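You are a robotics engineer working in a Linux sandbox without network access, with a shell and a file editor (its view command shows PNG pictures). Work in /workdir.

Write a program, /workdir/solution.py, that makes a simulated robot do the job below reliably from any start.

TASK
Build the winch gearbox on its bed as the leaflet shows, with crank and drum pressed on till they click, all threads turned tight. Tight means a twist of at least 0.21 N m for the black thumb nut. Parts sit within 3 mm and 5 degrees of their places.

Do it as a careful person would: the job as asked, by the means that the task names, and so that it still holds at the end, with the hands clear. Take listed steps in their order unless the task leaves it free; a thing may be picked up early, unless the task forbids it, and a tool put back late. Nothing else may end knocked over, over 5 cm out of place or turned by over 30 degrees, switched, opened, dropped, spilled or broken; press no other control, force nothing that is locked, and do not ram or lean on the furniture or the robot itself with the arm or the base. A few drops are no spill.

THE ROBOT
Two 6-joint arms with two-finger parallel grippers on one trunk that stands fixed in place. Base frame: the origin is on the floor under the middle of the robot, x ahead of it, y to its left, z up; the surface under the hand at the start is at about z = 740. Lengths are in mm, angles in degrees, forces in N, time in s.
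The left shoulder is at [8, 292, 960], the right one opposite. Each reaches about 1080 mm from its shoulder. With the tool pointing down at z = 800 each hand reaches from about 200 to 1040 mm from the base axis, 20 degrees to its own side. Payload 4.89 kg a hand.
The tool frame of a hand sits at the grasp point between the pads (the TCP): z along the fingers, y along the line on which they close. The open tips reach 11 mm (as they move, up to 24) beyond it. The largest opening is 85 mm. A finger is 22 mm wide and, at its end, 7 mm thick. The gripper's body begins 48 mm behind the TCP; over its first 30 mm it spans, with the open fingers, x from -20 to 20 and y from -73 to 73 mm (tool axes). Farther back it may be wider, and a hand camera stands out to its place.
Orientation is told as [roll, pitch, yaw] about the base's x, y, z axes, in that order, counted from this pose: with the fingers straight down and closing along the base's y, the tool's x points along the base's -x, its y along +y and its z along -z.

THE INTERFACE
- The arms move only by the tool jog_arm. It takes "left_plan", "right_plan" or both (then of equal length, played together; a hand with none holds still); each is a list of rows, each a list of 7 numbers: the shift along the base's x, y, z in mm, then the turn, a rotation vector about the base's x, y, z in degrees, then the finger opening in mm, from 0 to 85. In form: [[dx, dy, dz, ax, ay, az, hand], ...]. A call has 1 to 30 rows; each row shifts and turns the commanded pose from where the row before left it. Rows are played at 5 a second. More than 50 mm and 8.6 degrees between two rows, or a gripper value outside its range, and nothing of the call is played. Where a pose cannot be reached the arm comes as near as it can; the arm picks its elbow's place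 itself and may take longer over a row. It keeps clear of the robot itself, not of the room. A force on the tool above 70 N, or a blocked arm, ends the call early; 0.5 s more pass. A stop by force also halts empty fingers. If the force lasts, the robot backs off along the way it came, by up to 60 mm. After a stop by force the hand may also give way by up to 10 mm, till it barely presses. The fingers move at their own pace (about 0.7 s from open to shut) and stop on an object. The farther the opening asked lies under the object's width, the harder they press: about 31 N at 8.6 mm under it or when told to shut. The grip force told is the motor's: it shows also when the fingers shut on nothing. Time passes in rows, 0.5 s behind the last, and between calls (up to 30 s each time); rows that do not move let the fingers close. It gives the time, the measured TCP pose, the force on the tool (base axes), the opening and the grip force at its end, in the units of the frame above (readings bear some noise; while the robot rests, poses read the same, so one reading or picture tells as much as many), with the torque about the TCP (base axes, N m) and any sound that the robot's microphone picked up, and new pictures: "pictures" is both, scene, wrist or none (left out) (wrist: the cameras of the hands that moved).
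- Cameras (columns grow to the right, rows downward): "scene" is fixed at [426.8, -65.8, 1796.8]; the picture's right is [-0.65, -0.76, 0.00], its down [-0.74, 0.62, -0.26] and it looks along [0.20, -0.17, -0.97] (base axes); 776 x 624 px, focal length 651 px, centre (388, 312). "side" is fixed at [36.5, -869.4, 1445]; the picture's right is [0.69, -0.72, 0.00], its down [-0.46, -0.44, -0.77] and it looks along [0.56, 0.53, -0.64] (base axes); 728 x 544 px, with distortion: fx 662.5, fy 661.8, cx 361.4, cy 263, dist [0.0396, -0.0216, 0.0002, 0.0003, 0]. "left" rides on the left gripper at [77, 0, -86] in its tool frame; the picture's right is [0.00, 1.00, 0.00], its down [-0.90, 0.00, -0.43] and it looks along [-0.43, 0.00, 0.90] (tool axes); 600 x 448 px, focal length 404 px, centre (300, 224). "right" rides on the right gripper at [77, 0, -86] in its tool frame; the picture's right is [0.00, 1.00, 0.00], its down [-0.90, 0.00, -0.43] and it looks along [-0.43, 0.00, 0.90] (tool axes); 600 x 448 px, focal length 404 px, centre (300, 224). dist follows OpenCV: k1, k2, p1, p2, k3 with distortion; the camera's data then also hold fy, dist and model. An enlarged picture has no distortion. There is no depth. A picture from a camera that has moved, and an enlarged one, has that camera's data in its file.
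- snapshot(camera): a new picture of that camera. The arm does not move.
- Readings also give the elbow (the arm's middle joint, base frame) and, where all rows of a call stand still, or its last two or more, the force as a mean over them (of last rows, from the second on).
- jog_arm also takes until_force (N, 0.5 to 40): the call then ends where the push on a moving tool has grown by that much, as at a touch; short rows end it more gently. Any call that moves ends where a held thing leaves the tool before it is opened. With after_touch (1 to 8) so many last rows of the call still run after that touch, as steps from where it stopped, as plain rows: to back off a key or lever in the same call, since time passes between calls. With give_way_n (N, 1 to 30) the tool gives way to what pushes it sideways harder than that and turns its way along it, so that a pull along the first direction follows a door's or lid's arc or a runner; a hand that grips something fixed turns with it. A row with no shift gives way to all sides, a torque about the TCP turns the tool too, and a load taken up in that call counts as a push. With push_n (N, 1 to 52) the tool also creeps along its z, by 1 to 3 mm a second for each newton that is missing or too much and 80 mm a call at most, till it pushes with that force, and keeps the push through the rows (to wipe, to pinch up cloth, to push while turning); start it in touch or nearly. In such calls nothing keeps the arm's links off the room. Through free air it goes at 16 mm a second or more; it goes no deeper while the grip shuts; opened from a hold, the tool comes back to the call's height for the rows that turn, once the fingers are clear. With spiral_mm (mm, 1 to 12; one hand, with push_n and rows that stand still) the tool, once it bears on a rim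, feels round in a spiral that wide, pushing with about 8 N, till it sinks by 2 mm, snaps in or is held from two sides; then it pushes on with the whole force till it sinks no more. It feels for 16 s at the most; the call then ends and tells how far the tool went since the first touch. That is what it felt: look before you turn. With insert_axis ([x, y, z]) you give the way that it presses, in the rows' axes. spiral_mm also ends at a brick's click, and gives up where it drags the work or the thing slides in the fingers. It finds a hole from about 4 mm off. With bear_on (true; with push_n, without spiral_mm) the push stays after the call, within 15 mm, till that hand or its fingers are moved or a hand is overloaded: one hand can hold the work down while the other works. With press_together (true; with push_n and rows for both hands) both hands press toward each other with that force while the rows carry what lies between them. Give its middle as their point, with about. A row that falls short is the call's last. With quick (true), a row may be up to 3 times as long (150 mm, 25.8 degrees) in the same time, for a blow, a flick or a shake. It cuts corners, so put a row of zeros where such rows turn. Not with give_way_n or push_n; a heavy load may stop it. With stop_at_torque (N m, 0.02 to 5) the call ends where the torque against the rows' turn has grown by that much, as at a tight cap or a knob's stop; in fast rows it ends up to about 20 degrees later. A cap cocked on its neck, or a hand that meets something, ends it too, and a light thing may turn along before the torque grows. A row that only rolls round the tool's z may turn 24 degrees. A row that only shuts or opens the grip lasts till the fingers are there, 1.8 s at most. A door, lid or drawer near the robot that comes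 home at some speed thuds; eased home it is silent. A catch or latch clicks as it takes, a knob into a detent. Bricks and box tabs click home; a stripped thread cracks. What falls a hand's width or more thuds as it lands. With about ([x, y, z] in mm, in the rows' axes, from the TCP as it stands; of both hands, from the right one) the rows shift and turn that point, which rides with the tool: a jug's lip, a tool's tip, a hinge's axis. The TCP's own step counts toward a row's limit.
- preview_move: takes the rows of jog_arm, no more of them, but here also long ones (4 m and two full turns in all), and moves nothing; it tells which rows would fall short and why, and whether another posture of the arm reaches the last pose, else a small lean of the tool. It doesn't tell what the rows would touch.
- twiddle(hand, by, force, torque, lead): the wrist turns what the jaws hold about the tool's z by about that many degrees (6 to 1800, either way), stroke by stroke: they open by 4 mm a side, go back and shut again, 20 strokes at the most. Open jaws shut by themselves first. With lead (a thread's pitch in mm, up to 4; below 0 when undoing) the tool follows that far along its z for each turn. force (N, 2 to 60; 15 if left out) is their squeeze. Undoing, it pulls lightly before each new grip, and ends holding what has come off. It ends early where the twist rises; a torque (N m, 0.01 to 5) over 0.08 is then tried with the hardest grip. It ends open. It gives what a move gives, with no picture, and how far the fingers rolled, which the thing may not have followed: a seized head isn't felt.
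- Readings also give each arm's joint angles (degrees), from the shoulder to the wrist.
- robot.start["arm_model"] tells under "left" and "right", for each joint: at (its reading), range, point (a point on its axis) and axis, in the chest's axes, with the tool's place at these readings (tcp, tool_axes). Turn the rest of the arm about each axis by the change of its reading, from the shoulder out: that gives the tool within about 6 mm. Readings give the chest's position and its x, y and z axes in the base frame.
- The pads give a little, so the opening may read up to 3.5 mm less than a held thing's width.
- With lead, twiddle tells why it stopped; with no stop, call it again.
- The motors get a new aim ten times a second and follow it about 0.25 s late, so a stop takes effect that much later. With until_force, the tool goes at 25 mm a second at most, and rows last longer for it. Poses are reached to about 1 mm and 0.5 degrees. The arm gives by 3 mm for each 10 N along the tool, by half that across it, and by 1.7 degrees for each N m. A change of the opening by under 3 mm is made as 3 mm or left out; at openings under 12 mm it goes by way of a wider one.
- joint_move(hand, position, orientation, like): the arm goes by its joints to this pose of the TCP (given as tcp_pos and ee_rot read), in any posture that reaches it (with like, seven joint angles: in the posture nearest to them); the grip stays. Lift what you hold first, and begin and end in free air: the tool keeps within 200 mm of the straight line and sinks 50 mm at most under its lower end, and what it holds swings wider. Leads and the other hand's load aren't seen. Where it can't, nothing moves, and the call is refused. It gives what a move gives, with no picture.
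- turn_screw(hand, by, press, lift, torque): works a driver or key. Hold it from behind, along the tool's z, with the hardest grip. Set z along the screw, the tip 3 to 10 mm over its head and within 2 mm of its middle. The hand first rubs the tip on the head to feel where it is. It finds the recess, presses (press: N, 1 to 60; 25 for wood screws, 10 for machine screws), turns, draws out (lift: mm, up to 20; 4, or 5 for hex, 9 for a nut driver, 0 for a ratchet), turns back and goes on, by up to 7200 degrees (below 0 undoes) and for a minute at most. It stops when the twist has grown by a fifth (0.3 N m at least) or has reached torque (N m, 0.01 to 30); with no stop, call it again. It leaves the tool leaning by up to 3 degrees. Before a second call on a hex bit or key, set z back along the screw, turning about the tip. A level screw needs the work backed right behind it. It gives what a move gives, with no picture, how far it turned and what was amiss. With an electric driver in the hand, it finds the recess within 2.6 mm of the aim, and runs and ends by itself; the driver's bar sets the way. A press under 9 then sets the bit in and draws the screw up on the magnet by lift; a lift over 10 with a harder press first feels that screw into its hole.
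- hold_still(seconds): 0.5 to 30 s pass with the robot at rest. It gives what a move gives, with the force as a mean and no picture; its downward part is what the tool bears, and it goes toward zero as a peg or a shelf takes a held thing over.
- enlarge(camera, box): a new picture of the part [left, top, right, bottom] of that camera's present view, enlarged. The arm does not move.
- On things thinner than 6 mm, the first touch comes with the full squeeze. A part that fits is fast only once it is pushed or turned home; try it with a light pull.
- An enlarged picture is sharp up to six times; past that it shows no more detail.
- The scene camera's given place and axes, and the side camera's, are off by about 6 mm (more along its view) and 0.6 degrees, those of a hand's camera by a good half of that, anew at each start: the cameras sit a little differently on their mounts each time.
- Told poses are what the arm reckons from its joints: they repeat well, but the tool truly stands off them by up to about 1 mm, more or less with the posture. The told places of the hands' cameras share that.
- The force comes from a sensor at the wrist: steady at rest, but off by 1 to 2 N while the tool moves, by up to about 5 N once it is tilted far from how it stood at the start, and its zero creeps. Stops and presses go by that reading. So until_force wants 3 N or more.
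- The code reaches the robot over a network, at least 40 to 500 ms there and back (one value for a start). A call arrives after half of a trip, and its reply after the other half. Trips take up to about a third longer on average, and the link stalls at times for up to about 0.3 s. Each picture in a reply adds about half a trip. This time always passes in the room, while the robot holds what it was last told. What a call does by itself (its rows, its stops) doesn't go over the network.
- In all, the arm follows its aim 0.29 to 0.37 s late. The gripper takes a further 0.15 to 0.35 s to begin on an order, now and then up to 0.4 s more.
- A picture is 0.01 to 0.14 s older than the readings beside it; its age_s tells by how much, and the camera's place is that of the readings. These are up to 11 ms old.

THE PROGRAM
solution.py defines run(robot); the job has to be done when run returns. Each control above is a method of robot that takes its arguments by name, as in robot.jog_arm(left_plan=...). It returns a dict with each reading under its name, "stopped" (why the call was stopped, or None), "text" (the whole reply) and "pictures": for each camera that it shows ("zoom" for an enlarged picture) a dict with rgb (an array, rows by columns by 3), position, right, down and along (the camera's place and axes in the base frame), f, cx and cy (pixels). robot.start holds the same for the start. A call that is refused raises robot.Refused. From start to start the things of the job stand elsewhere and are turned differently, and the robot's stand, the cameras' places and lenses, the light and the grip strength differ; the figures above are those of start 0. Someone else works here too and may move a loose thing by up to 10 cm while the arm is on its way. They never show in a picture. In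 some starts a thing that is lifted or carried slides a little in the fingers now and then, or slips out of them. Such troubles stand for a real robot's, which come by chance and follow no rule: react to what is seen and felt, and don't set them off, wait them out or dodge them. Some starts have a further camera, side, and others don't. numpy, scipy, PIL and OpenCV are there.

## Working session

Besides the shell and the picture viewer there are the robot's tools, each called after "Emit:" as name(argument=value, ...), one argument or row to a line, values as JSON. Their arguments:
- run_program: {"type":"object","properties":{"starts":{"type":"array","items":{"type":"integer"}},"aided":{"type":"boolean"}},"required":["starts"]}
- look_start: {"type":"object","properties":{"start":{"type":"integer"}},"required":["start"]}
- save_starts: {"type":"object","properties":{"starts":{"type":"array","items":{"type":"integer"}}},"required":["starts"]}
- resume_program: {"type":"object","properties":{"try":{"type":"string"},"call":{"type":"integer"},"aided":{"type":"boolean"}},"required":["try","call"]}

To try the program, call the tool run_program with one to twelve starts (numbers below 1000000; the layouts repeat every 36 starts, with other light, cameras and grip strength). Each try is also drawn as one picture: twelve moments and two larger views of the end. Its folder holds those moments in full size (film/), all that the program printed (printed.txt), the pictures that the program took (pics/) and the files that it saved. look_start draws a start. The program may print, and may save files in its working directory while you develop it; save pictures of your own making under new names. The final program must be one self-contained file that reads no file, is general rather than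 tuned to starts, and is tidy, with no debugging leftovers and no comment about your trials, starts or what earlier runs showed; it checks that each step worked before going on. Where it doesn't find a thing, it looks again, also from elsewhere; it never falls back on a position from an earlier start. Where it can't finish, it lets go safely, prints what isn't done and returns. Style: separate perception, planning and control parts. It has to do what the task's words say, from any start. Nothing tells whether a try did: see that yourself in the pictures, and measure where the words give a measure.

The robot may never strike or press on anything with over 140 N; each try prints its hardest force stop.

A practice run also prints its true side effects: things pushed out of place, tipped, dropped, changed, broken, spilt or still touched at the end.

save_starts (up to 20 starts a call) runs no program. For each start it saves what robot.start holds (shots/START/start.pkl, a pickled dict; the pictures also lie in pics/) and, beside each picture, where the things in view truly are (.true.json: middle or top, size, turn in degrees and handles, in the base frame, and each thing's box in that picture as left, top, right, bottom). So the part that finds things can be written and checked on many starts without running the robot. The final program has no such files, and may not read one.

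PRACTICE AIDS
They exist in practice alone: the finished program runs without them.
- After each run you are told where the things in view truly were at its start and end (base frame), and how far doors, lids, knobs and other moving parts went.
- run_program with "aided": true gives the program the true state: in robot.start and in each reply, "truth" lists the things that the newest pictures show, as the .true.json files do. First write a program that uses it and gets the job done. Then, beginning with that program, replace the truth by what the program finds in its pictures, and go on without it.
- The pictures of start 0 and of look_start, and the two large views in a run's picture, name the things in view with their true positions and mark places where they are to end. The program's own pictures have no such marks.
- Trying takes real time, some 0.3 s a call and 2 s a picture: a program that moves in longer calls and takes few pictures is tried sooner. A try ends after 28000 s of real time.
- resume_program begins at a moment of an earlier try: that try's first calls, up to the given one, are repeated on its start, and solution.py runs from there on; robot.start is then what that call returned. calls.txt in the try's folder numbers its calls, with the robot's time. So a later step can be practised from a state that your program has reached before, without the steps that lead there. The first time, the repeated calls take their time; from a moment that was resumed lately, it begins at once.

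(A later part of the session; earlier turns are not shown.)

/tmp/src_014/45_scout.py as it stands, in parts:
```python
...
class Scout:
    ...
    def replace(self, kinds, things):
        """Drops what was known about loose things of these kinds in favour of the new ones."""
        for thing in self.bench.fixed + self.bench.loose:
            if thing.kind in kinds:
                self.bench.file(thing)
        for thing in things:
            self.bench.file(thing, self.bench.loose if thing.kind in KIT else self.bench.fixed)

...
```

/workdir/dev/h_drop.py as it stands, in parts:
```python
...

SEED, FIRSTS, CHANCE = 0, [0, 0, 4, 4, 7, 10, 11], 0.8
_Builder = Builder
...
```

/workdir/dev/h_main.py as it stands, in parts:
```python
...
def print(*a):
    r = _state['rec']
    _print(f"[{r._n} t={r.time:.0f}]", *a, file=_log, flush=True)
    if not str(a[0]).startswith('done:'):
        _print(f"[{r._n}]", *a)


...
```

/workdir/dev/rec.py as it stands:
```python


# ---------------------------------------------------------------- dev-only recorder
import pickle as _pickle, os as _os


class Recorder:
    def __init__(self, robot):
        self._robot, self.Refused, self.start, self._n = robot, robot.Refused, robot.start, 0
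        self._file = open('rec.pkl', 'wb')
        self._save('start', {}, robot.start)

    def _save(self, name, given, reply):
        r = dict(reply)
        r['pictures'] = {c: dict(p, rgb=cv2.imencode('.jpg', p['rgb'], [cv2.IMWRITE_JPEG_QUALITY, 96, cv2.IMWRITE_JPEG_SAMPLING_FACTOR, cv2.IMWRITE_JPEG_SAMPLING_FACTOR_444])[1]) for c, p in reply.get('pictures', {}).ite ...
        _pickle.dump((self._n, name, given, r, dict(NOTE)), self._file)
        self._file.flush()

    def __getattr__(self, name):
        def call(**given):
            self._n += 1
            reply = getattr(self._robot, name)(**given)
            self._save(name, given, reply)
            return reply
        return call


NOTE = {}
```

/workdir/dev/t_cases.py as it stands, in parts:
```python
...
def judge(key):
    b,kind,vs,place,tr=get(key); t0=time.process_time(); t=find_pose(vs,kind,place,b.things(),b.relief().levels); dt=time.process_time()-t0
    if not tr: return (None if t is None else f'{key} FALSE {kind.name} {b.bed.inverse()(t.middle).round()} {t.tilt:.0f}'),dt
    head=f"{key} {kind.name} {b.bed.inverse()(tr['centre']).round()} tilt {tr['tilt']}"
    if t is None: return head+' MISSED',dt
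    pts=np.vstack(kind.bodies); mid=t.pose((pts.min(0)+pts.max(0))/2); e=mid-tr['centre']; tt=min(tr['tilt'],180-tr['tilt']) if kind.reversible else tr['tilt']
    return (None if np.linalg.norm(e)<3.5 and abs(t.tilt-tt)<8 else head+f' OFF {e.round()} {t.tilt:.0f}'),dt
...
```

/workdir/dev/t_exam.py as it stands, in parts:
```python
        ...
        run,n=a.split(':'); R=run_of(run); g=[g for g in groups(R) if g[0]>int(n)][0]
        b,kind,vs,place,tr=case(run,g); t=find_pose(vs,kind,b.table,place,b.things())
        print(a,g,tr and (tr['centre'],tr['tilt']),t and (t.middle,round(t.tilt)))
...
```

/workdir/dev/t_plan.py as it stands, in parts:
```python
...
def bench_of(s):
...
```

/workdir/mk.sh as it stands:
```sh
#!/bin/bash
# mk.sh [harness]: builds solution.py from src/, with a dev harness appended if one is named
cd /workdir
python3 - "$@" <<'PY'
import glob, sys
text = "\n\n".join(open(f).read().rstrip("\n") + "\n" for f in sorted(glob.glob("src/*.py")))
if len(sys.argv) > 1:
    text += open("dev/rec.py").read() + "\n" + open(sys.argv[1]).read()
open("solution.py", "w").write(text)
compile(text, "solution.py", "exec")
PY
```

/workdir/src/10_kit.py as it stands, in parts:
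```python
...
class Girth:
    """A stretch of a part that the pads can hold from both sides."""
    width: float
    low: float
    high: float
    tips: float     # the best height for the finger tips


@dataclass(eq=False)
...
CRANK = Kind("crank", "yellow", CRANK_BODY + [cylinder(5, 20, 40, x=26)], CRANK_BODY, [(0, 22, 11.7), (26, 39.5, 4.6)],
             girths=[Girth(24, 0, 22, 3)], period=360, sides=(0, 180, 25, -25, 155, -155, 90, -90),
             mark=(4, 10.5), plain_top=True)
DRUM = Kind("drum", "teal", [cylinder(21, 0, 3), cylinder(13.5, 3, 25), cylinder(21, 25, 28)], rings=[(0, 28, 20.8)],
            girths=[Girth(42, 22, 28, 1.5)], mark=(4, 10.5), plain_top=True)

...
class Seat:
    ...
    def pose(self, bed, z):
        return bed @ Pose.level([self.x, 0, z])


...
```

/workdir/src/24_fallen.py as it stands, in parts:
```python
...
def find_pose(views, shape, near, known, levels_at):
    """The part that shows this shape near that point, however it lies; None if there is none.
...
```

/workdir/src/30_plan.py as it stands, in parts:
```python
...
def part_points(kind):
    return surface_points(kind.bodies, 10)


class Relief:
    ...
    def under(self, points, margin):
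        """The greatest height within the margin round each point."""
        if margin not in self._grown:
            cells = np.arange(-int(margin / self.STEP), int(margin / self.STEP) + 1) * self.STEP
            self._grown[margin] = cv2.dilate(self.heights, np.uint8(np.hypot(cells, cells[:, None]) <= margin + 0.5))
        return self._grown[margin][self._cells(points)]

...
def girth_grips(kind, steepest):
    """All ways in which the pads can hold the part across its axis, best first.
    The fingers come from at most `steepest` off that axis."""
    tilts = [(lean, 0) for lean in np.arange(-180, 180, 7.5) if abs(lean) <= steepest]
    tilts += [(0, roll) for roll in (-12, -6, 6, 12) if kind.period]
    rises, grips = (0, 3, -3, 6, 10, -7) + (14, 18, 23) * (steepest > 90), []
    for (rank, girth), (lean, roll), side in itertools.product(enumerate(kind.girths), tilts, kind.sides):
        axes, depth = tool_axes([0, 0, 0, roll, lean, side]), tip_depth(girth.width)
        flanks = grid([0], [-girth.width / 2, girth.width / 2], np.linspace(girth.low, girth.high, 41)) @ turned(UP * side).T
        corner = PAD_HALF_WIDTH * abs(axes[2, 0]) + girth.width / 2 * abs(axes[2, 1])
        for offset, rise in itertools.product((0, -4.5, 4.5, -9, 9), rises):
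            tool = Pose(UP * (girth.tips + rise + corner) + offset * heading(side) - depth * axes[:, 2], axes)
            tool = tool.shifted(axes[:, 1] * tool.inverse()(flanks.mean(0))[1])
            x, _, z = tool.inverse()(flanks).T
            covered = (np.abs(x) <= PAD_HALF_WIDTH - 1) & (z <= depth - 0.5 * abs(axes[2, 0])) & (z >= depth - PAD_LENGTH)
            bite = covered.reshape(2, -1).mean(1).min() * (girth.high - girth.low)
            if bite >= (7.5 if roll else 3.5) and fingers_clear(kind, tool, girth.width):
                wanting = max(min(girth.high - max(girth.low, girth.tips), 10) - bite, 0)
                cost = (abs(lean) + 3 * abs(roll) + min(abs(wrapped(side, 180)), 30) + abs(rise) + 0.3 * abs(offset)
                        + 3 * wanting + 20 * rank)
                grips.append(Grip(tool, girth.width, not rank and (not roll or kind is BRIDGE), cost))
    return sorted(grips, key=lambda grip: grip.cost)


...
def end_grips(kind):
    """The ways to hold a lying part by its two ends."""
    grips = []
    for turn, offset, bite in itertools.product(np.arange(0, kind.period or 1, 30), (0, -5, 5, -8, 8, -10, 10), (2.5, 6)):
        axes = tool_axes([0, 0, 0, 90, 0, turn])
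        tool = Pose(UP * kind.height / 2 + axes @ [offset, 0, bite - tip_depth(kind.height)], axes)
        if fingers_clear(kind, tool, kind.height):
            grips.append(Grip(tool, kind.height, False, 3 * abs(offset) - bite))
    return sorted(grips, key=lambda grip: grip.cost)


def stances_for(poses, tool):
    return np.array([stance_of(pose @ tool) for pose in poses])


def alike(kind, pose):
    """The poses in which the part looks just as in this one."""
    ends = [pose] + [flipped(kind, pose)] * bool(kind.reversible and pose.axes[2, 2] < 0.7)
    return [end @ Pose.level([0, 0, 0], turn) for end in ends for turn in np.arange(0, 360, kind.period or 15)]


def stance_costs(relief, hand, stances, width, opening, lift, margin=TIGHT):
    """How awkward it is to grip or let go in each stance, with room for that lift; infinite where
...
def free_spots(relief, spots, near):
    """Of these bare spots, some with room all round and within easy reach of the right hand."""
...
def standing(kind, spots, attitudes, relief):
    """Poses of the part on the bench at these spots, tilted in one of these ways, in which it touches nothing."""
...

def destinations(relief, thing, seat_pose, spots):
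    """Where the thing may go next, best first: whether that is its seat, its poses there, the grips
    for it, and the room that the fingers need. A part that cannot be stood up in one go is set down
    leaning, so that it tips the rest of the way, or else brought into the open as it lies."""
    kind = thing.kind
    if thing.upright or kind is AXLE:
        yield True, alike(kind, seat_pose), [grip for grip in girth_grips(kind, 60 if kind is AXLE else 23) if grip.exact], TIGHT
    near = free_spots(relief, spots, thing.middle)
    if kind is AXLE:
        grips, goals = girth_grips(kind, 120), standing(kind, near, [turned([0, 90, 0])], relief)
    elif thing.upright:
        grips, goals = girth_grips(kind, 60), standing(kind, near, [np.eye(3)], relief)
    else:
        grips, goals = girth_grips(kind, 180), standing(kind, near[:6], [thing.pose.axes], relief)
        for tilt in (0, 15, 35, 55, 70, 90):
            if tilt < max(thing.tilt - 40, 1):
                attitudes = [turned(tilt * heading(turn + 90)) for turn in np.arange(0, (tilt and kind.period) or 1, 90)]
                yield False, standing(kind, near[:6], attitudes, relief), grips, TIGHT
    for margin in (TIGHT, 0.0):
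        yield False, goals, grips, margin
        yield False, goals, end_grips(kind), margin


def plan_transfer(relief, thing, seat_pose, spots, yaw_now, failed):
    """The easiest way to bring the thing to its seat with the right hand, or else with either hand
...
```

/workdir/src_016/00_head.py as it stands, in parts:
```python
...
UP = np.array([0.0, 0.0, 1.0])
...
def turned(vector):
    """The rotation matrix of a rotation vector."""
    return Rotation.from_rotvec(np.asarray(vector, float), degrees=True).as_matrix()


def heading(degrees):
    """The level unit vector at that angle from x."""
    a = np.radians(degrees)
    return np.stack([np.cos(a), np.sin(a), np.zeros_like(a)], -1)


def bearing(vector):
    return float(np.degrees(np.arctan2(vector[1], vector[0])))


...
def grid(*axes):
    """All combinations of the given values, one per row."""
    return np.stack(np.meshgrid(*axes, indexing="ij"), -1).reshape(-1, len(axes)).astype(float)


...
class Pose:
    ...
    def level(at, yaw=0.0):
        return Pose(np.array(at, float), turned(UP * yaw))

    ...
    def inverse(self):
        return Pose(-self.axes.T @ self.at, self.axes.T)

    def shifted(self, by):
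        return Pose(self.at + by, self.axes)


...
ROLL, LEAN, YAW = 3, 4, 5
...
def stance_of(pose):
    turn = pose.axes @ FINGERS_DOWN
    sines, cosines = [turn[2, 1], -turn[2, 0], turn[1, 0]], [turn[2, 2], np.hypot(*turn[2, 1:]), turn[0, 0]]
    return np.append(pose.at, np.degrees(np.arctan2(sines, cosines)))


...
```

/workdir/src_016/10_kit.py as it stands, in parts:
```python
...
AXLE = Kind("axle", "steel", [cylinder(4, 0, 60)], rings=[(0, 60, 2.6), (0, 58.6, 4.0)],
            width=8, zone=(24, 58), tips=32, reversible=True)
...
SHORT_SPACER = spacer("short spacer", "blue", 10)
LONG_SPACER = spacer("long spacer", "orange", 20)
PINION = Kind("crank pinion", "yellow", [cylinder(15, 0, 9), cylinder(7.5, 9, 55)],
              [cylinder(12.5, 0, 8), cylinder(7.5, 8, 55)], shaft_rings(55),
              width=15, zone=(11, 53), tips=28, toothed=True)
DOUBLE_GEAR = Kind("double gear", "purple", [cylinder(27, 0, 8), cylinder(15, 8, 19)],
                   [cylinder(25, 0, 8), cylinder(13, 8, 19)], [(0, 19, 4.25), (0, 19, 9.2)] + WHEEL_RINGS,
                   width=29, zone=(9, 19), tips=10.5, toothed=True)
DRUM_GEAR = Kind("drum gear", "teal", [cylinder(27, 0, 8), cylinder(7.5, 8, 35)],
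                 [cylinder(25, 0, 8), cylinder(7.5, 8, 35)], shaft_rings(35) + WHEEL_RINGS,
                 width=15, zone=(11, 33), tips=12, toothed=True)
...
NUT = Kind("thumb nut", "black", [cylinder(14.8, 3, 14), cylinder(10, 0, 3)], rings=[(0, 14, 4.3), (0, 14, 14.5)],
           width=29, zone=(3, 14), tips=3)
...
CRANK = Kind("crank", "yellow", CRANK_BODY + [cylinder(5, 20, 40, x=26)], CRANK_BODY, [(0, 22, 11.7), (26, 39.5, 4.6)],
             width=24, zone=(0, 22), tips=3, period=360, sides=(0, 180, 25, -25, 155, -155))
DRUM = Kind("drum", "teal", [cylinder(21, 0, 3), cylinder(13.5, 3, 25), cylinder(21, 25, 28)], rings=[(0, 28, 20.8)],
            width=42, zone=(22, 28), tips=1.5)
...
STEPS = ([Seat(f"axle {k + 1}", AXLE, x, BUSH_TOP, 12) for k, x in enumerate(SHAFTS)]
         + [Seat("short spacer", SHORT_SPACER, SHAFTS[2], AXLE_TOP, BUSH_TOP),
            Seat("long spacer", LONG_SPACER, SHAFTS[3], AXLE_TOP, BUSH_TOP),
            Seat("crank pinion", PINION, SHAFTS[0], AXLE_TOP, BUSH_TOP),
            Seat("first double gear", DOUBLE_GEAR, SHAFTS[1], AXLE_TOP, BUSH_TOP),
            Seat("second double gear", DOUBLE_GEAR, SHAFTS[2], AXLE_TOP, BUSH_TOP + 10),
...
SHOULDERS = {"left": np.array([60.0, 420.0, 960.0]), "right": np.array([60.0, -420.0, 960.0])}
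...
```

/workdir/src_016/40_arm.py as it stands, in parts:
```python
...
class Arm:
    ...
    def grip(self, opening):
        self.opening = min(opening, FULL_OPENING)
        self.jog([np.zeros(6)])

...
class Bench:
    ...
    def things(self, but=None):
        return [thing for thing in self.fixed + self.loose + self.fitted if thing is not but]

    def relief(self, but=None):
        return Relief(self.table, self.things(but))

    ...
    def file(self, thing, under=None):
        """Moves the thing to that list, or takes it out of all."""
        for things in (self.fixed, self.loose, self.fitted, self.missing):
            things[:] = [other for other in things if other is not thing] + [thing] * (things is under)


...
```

```bash
cd /workdir/dev && cat > t_fallen.py <<'EOF'
from t_plan import *
from multiprocessing import Pool
def lay(kind,axes):
    c=np.vstack(kind.bodies); n=ConvexHull(c@axes.T).equations[:,:3]
    return Rotation.align_vectors(-UP,n[np.argmin(n[:,2])])[0].as_matrix()@axes
def one(seed):
    rng=np.random.default_rng(seed); s=int(rng.integers(36)); b=bench_of(s); k=int(rng.choice([0,1,2,3,4,5,6,7,8,9,11,12,13,14]))
    for seat in STEPS[:k]:
        t=min([t for t in b.loose if t.kind is seat.kind],key=lambda t:np.linalg.norm(t.middle-SHOULDERS['right'])); t.pose=seat.pose(b.bed,seat.home or seat.rest); b.file(t,b.fitted)
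    seat=STEPS[k]; kind=seat.kind; t=[t for t in b.loose if t.kind is kind][0]; rel=b.relief(t); P=part_points(kind)
    tilt={AXLE:[90],PINION:[100],DOUBLE_GEAR:[180,90],DRUM_GEAR:[126,90],NUT:[90,180],DRUM:[90,180],CRANK:[90]}.get(kind,[90]); tilt=rng.choice(tilt)
    against=rng.random()<0.35
    for _ in range(300):
        yaw=rng.uniform(0,360)
        ax=turned(UP*yaw)@turned([0,tilt,0])@turned(UP*(rng.choice([78,-78]) if kind is CRANK else 0))
        p=Pose(np.zeros(3),ax); xy=b.bed([seat.x+rng.normal(0,60),rng.normal(0,80),0])
        if against:
            sg=rng.choice([-1,1]); ax=turned(UP*-yaw)@ax; ax=turned(UP*(b.bed.yaw+rng.choice([0,180])))@ax; p=Pose(np.zeros(3),ax)
            loc=(p(P)-p(UP*kind.height/2))@b.bed.axes; low=loc[:,2]<loc[:,2].min()+10.5
            xy=b.bed([rng.uniform(-110,110),sg*(43.3+(-sg*loc[low,1]).max()),0])
        p=p.shifted(xy-p(UP*kind.height/2)*[1,1,0]-UP*p(P)[:,2].min())
        lev=740 if against else float(rel.under(xy,0))
        if lev>751: continue
        p=p.shifted(UP*(lev-740))
        if (p(P)[:,2]-rel.under(p(P),0)).min()>(-10 if against else -0.5) and rel.under(p(P),0).max()<=751: break
    else: return None
    t.pose=p; out=[]; tmax=0; head=f'{seed} L{s} {kind.name} t{tilt} {"wall" if against else ""} {b.bed.inverse()(t.middle).round()}'
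    for n in range(6):
        t0=time.process_time(); tr=plan_transfer(b.relief(t),t,seat.pose(b.bed,seat.rest),b.spots,0,[]); tmax=max(tmax,time.process_time()-t0)
        if not tr: return False,head+f' {out} NOWAY',tmax
        if tr.seats: return True,head+f' {out}',tmax
        t.pose=tr.goal; out.append(f'{tr.hand[0]}{t.tilt:.0f}'+('E' if tr.grip.width==kind.height else ''))
        crit={SHORT_SPACER:58,LONG_SPACER:39,PINION:40,DOUBLE_GEAR:76,DRUM_GEAR:75,NUT:60,DRUM:56,CRANK:36,AXLE:5}[kind]
        if t.tilt<crit: t.pose=Pose.level([*t.pose.at[:2],740],t.pose.yaw)
        elif t.tilt<85:
            p=Pose(t.pose.at,turned(UP*bearing(t.pose.axes[:,2]))@turned([0,90,0])); t.pose=p.shifted(UP*(740-p(P)[:,2].min()))
    return False,head+f' {out} LOOP',tmax
if __name__=='__main__':
    res=[r for r in Pool(2).map(one,range(int(sys.argv[1]),int(sys.argv[2])),1) if r]
    for ok,m,t in res:
        if not ok or len(sys.argv)>3 or t>40: print(m,f'{t:.0f}s')
    print(len(res),sum(r[0] for r in res),np.percentile([r[2] for r in res],[50,90,100]))
EOF
time OMP_NUM_THREADS=1 OPENBLAS_NUM_THREADS=1 python3 t_fallen.py 0 60 v
```

```text
0 L30 double gear t90 wall [ 50. -59.  27.] ['r0'] 1s
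1 L17 double gear t90 wall [-20.  59.  27.] ['r0'] 1s
2 L30 axle t90 wall [-69.  47.   4.] [] NOWAY 8s
3 L29 axle t90 wall [ -5. -47.   4.] [] NOWAY 9s
4 L26 crank t90  [ -48. -129.   13.] ['r90', 'r90', 'r90', 'r90', 'r90', 'r90'] LOOP 7s
5 L24 thumb nut t90  [176.   9.  15.] ['r15'] 5s
6 L16 double gear t90  [-83. -68.  27.] ['r0'] 2s
7 L34 double gear t90  [ -8. -79.  27.] ['r0'] 1s
8 L25 short spacer t90  [  -2. -185.    8.] ['r15'] 3s
9 L15 drum t180  [126. -36.  24.] ['r90', 'r0'] 3s
10 L27 crank t90 wall [ 75. -54.  13.] ['l90E', 'r90', 'r90', 'r90', 'r90', 'r90'] LOOP 6s
11 L4 axle t90  [-130.  125.    4.] [] 1s
12 L22 axle t90  [117.  -2.  14.] [] 1s
13 L32 drum t180  [136.  31.  24.] ['r90', 'r0'] 3s
14 L5 thumb nut t180  [139.  82.   7.] ['r90', 'r0'] 3s
15 L33 drum gear t90 wall [-34.  59.  27.] ['r0'] 2s
16 L19 double gear t90 wall [ 78. -59.  27.] ['r0'] 1s
17 L26 thumb nut t90  [-28.  74.  15.] ['r15'] 3s
18 L32 long spacer t90  [ -9. 161.   8.] ['r35'] 5s
19 L21 long spacer t90  [20. 54.  8.] [] NOWAY 8s
20 L32 axle t90  [76. 33. 14.] ['r90'] 3s
21 L10 thumb nut t90  [-111.  -64.   15.] ['r35'] 4s
22 L27 long spacer t90 wall [ 77. -51.   8.] [] NOWAY 9s
23 L1 drum gear t126 wall [-62.  65.  16.] ['r35'] 8s
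24 L13 short spacer t90  [  8. -27.  18.] ['r35'] 4s
25 L18 axle t90 wall [108.  47.   4.] [] NOWAY 7s
26 L31 crank pinion t100 wall [ 30. -55.  12.] ['r35'] 4s
27 L0 drum gear t126 wall [-66. -65.  16.] ['r35'] 7s
28 L23 thumb nut t90  [126.  74.  15.] ['r35'] 4s
29 L33 axle t90  [-67.   5.  14.] ['r90', 'r90', 'r90', 'r90', 'r90', 'r90'] LOOP 4s
30 L3 axle t90  [118.  -0.  14.] [] 1s
31 L19 drum t90  [73. 93. 21.] ['r15'] 3s
32 L31 axle t90  [120.  38.  14.] ['r90'] 3s
33 L31 crank pinion t100  [ -55. -126.   12.] ['r0'] 2s
34 L2 axle t90  [-28.  51.   4.] [] NOWAY 9s
35 L3 short spacer t90  [-19. -66.   8.] ['l35'] 4s
36 L13 axle t90  [41.  0. 14.] ['r90', 'r90', 'r90', 'r90', 'r90', 'r90'] LOOP 4s
37 L5 drum gear t90 wall [-96.  59.  27.] ['r0'] 2s
38 L8 crank pinion t100 wall [ 74. -55.  12.] ['r55', 'r0'] 3s
39 L35 double gear t180 wall [-60.  58.  10.] ['r180', 'r70'] 10s
40 L20 thumb nut t90  [-171.  -82.   15.] ['r90', 'l0'] 2s
41 L23 crank t90  [-137.   89.   13.] ['r90E', 'r90E', 'r90E', 'r90E', 'r90E', 'r90E'] LOOP 2s
42 L3 thumb nut t180  [-225. -104.    7.] ['r90', 'r0'] 6s
43 L18 drum gear t126 wall [-52. -65.  16.] ['r35'] 6s
44 L24 axle t90 wall [-74.  47.   4.] [] NOWAY 9s
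45 L33 double gear t90  [ 60. -71.  27.] ['r0'] 1s
46 L18 drum t90 wall [ 61. -60.  21.] ['r0'] 2s
47 L3 thumb nut t180  [-55. 146.   7.] ['r90', 'r0'] 5s
48 L4 long spacer t90  [127.  59.   8.] ['r90', 'r0'] 4s
49 L1 long spacer t90  [-34.  10.  18.] [] NOWAY 9s
50 L28 thumb nut t180  [208. -15.   7.] ['r90', 'r0'] 4s
51 L13 crank t90 wall [ 51. -74.  13.] ['l90E', 'r90', 'r90', 'r90', 'r90', 'r90'] LOOP 2s
52 L34 double gear t180  [ 30. -91.  10.] ['r70'] 9s
53 L27 axle t90  [-113.  -91.    4.] ['r90', 'r90', 'r90', 'r90', 'r90', 'r90'] LOOP 3s
54 L11 axle t90  [162. -41.   4.] [] 1s
55 L34 thumb nut t180 wall [98. 58.  7.] ['r180', 'r90', 'r0'] 4s
56 L13 thumb nut t90  [  17. -107.   15.] ['r35'] 4s
57 L2 drum gear t90  [67. 29. 37.] ['r15'] 3s
58 L18 short spacer t90  [-65. -61.   8.] ['r90', 'r15'] 4s
59 L28 double gear t90 wall [104.  59.  27.] ['r0'] 1s
60 45 [3.65 8.59 9.83]
real	3m6.201s
user	6m5.240s
sys	0m0.226s
```

```bash
cd /workdir && python3 - <<'EOF'
def sub(f, a, b, n=1):
    s=open(f).read(); assert s.count(a)==n,(f,a,s.count(a)); open(f,'w').write(s.replace(a,b))
sub('src/30_plan.py','np.arange(0, kind.period or 1, 30), (0, -5, 5','range(90, 450, 30 if kind.period else 180), (0, -5, 5')
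s=open('dev/t_fallen.py').read()
s=s.replace("def one(seed):","def make(seed):").replace("    t.pose=p; out=[];","    t.pose=p\n    return b,t,seat,s,tilt,against\ndef one(seed):\n    m=make(seed)\n    if not m: return None\n    b,t,seat,s,tilt,against=m; kind=t.kind; P=part_points(kind); out=[];")
s=s.replace("head=f'{seed} L{s} {kind.name}","head=f'{seed} L{s} {seat.title}")
open('dev/t_fallen.py','w').write(s)
EOF
cd dev; cat > t_x.py <<'EOF'
from t_fallen import *
for seed in (29,36,53):
    b,t,seat,s,tilt,ag=make(seed); rel=b.relief(t); print(seed,seat.title,b.bed.at)
    goals=alike(AXLE,seat.pose(b.bed,seat.rest)); ok={}
    for g in girth_grips(AXLE,60):
        st=stances_for(goals,g.tool); lean=round(stance_of(g.tool)[LEAN])
        if abs(lean)>20: ok.setdefault(lean,set()).update(np.flatnonzero(np.isfinite(stance_costs(rel,'right',st,8,18,70))))
    print(' seat',{k:len(v) for k,v in sorted(ok.items())})
    ok={}; near=free_spots(rel,b.spots,t.middle); goals=standing(AXLE,near,[turned([0,90,0])],rel)[:36]
    for g in girth_grips(AXLE,60)[::3]:
        st=stances_for(sum([alike(AXLE,p)[::12] for p in goals],[]),g.tool); lean=round(stance_of(g.tool)[LEAN])
        if abs(lean)>20: ok.setdefault(lean,set()).update(np.flatnonzero(np.isfinite(stance_costs(rel,'right',st,8,30,70))))
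    print(' pick',{k:len(v) for k,v in sorted(ok.items())})
G=girth_grips(CRANK,180); print(Counter((round(bearing(g.tool.axes[:,1])-90),round(np.degrees(np.arccos(-g.tool.axes[2,2])))) for g in G if abs(g.tool.axes[0,1])>0.9))
EOF
python3 t_x.py
```

```text
29 axle 1 [ 732. -300.  740.]
 seat {-60: 7, -53: 11, -45: 16, -38: 20, -30: 22, -22: 22, 22: 23, 30: 23, 38: 20, 45: 17, 53: 14, 60: 12}
 pick {-60: 0, -53: 0, -45: 30, -38: 0, -30: 0, -22: 0, 22: 0, 30: 0, 38: 0, 45: 0, 53: 0, 60: 0}
36 axle 3 [ 532. -250.  740.]
 seat {-60: 7, -53: 14, -45: 17, -38: 18, -30: 21, -22: 22, 22: 23, 30: 23, 38: 21, 45: 20, 53: 20, 60: 15}
 pick {-60: 0, -53: 0, -45: 38, -38: 0, -30: 0, -22: 0, 22: 0, 30: 0, 38: 0, 45: 0, 53: 0, 60: 0}
53 axle 1 [ 732. -250.  740.]
 seat {-60: 10, -53: 14, -45: 16, -38: 20, -30: 22, -22: 22, 22: 22, 30: 22, 38: 18, 45: 16, 53: 14, 60: 12}
 pick {-60: 0, -53: 0, -45: 34, -38: 0, -30: 0, -22: 0, 22: 0, 30: 0, 38: 0, 45: 0, 53: 0, 60: 0}
Counter({(90, 172): 28, (-90, 172): 28, (90, 165): 23, (-90, 165): 23, (90, 157): 22, (-90, 157): 22, (90, 150): 16, (-90, 150): 16, (90, 180): 15, (-90, 180): 15, (90, 142): 10, (-90, 142): 10, (90, 135): 7, (-90, 135): 7})
```

```bash
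cd /workdir && python3 - <<'EOF'
def sub(f, a, b, n=1):
    s=open(f).read(); assert s.count(a)==n,(f,a,s.count(a)); open(f,'w').write(s.replace(a,b))
f='src/10_kit.py'
sub(f,'''    tips: float     # the best height for the finger tips
''','''    tips: float     # the best height for the finger tips
    x: float = 0.0
''')
sub(f,'''girths=[Girth(24, 0, 22, 3)], period=360, sides=(0, 180, 25, -25, 155, -155, 90, -90),
             mark''','''girths=[Girth(24, 0, 22, 3), Girth(10, 24, 39, 25, x=26)],
             period=360, sides=(0, 180, 25, -25, 155, -155, 80, -80, 100, -100), mark''')
f='src/30_plan.py'
sub(f,'''        flanks = grid([0], [-girth.width / 2, girth.width / 2], np.linspace(girth.low, girth.high, 41)) @ turned(UP * side).T
''','''        frame = Pose.level([girth.x, 0, 0], side)
        flanks = frame(grid([0], [-girth.width / 2, girth.width / 2], np.linspace(girth.low, girth.high, 41)))
''')
sub(f,'''        for offset, rise in itertools.product((0, -4.5, 4.5, -9, 9), rises):
            tool = Pose(UP * (girth.tips + rise + corner) + offset * heading(side) - depth * axes[:, 2], axes)
''','''        for offset, rise in itertools.product(np.linspace(-9, 9, 9 if girth.width < 12 else 5), rises):
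            tool = Pose(frame([offset, 0, girth.tips + rise + corner]) - depth * axes[:, 2], axes)
''')
sub(f,'''def destinations(''','''def handy(relief, kind, poses):
    """Of these poses of a lying part, those in which the right hand can take it at a slant from its
    top end, as it must to stand it up."""
    stances = np.array([[*pose(UP * kind.height / 2) + 30 * UP, 0, lean, bearing(pose.axes[:, 2]) + turn]
                        for pose in poses for lean, turn in ((48, 0), (-48, 180))]).reshape(-1, 6)
    costs = stance_costs(relief, "right", stances, 0, 40, 70).reshape(-1, 2).min(1)
    return [pose for pose, cost in zip(poses, costs) if cost < 10] or poses


def destinations(''')
sub(f,'''girth_grips(kind, 120), standing(kind, near, [turned([0, 90, 0])], relief)''','''girth_grips(kind, 120), handy(relief, kind, standing(kind, near, [turned([0, 90, 0])], relief))''')
sub(f,'''girth_grips(kind, 180), standing(kind, near[:6], [thing.pose.axes], relief)''','''girth_grips(kind, 180), handy(relief, kind, standing(kind, near, [thing.pose.axes], relief))''')
EOF
cd dev; time OMP_NUM_THREADS=1 OPENBLAS_NUM_THREADS=1 python3 t_fallen.py 0 130
```

```text
49 L1 long spacer t90  [-34.  10.  18.] [] NOWAY 10s
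51 L13 crank t90 wall [ 51. -74.  13.] ['l90E', 'r90', 'r90', 'r90', 'r90', 'r90'] LOOP 6s
79 L3 drum t180  [ 91. -38.  24.] ['r180', 'r180', 'r180', 'r180', 'r180', 'r180'] LOOP 2s
130 127 [ 3.87  9.13 17.78]
real	6m4.278s
user	12m1.591s
sys	0m0.939s
```

```bash
cd /workdir/dev; cat > t_x.py <<'EOF'
from t_fallen import *
for seed in (51,79):
    b,t,seat,s,tilt,ag=make(seed); rel=b.relief(t); print(seed,seat.title,b.bed.at); kind=t.kind
    for _ in range(2):
        tr=plan_transfer(rel,t,seat.pose(b.bed,seat.rest),b.spots,0,[]); t.pose=tr.goal; print(t.middle,t.pose.axes[:,2],tr.stances())
    src=alike(kind,t.pose); ok=Counter()
    for g in girth_grips(kind,180):
        for h in ('left','right'):
            if np.isfinite(stance_costs(rel,h,stances_for(src,g.tool),g.width,g.width+10,45)).any(): ok[h[0],g.width,round(np.degrees(np.arccos(-g.tool.axes[2,2])))]+=1
    print(sorted(ok.items())); print(np.array(free_spots(rel,b.spots,t.middle))[:6,:2].tolist())
EOF
python3 t_x.py
```

```text
51 crank [ 532. -250.  740.]
[ 434.   -176.    753.01] [ 0. -1.  0.] [array([ 452.52, -301.18,  770.12,    0.  ,   18.  , -180.  ]), array([ 428.44, -176.  ,  770.12,    0.  ,   18.  , -180.  ])]
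[ 434.   -176.    753.01] [ 0. -1.  0.] [array([ 434.72, -162.56,  773.72,    2.31,   29.98,   91.15]), array([ 434.72, -162.56,  773.72,    2.31,   29.98,   91.15])]
[(('l', 24, 120), 3), (('l', 24, 128), 3), (('l', 24, 135), 3), (('l', 24, 142), 4), (('l', 24, 150), 4), (('r', 24, 120), 3), (('r', 24, 128), 3), (('r', 24, 135), 3), (('r', 24, 142), 4), (('r', 24, 150), 4)]
[[434.0, -176.0], [434.0, -224.0], [386.0, -176.0], [434.0, -128.0], [386.0, -128.0], [434.0, -272.0]]
79 drum [ 532. -250.  740.]
[ 458. -476.  754.] [ 0.  0. -1.] [array([ 491.51, -341.28,  774.11,    0.  ,   -7.5 ,   10.03]), array([ 455.14, -476.51,  764.11,    0.  ,   -7.5 ,   10.03])]
[ 458. -476.  754.] [ 0.  0. -1.] [array([ 452.  , -477.06,  764.11,    0.  ,    7.5 ,   10.03]), array([ 452.  , -477.06,  764.11,    0.  ,    7.5 ,   10.03])]
[(('r', 42, 172), 6)]
[[458.0, -476.0], [506.0, -476.0], [458.0, -524.0], [506.0, -524.0], [542.0, -440.0], [458.0, -572.0]]
```

```bash
cd /workdir && python3 - <<'EOF'
def sub(f, a, b, n=1):
    s=open(f).read(); assert s.count(a)==n,(f,a,s.count(a)); open(f,'w').write(s.replace(a,b))
sub('src/10_kit.py','girths=[Girth(42, 22, 28, 1.5)]','girths=[Girth(42, 24.4, 28, 1.5), Girth(42, 0, 3.6, 1.5)]')
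sub('dev/h_drop.py','SEED, FIRSTS, CHANCE = 0, [0, 0, 4, 4, 7, 10, 11], 0.8','SEED, FIRSTS, CHANCE = 1, [0, 0, 0, 4, 7, 11], 0.8')
sub('dev/t_exam.py','find_pose(vs,kind,b.table,place,b.things())','find_pose(vs,kind,place,b.things(),b.relief().levels)')
EOF
cd dev; python3 - <<'EOF'
from t_fallen import *
print(one(79)); print([ (round(g.cost,1),stance_of(g.tool).round(1)) for g in girth_grips(DRUM,23)[:3]], len(girth_grips(DRUM,23)))
EOF
sed -n 1,30p t_survey.py
```

```text
(True, "79 L3 drum t180  [ 91. -38.  24.] ['r180', 'r90', 'r0']", 10.153552337)
[(np.float64(0.0), array([ 0. ,  0. , 23.7,  0. , -0. ,  0. ])), (np.float64(1.3), array([-4.5,  0. , 23.7,  0. , -0. ,  0. ])), (np.float64(1.3), array([ 4.5,  0. , 23.7,  0. , -0. ,  0. ]))] 200
from replay import *
def survey_of(run):
    R=load(run,False); n1=pics(R,'pick')[0]; b=bench_at(R[n1][4]); arms=R[n1][4]['arms']; views=[]
    for n in pics(R,'explore>survey'):
        v=view_at(R,n); a=arms[R[n][2]['camera']]; v.remount(Pose(a[0],a[1])); views.append(v)
    return R,b,views
if __name__=='__main__':
  for d in sorted(glob.glob('/workdir/runs/'+sys.argv[1]+'*')):
    run=d.split('/')[-1]; s=int(run.split('start')[1])%36
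    R,b,views=survey_of(run); T=[t for t in truth_of(s) if t['name'] in K]
    known=b.fixed+[t for t in b.loose if t.kind in (BRIDGE,AXLE)]
    good,bad=[],[]; views=[v.less(known,b.bed.at+box(*BENCH_AREA)) for v in views]
    for kind in [SHORT_SPACER, LONG_SPACER, PINION, DOUBLE_GEAR, DRUM_GEAR, CRANK, DRUM, NUT]:
        M=[m for v in views for m in find_upright(v,kind,b.table)]
        for t in [t for t in T if K[t['name']] is kind]:
            sc=sorted([round(float(m[0]),2) for m in M if np.linalg.norm(m[1].pose([10*(kind is CRANK),0,0])[:2]-t['centre'][:2])<10],reverse=True)
            good.append((sc[0] if sc else 0,kind.name[:7],len(sc)))
        for m in M:
            d=[(np.linalg.norm(m[1].pose([10*(kind is CRANK),0,0])[:2]-t['centre'][:2]),K[t['name']]) for t in T]; dd,kk=min(d,key=lambda x:x[0])
            if dd>25: bad.append((round(float(m[0]),2),kind.name[:7],(m[1].pose.at-b.bed.at)[:2].round().astype(int).tolist()))
    print(run,'weakest',sorted(good)[:3],'false',sorted(bad,reverse=True)[:4],flush=True)
```

```bash
cd /workdir/dev && sed -i 's/v.less(known,b.bed.at+box(\*BENCH_AREA))/v.less(known,2.0,b.bed.at+box(*BENCH_AREA))/' t_survey.py && python3 t_survey.py 015 | cut -c1-220; cd .. && ./mk.sh dev/h_drop.py
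```

```text
015_start0 weakest [(0.74, 'short s', 1), (0.76, 'crank p', 3), (0.79, 'thumb n', 1)] false []
015_start11 weakest [(0.71, 'thumb n', 2), (0.72, 'thumb n', 1), (0.74, 'short s', 2)] false []
015_start12 weakest [(0.68, 'short s', 1), (0.79, 'crank p', 2), (0.8, 'long sp', 2)] false []
015_start14 weakest [(0.7, 'crank', 1), (0.74, 'short s', 4), (0.74, 'thumb n', 1)] false []
015_start18 weakest [(0.72, 'short s', 3), (0.77, 'thumb n', 1), (0.8, 'double ', 1)] false []
015_start20 weakest [(0.75, 'short s', 2), (0.78, 'crank', 1), (0.79, 'crank p', 1)] false []
015_start26 weakest [(0.75, 'thumb n', 2), (0.76, 'short s', 2), (0.82, 'crank', 2)] false []
015_start5 weakest [(0.72, 'short s', 2), (0.8, 'thumb n', 2), (0.84, 'crank p', 4)] false []
```

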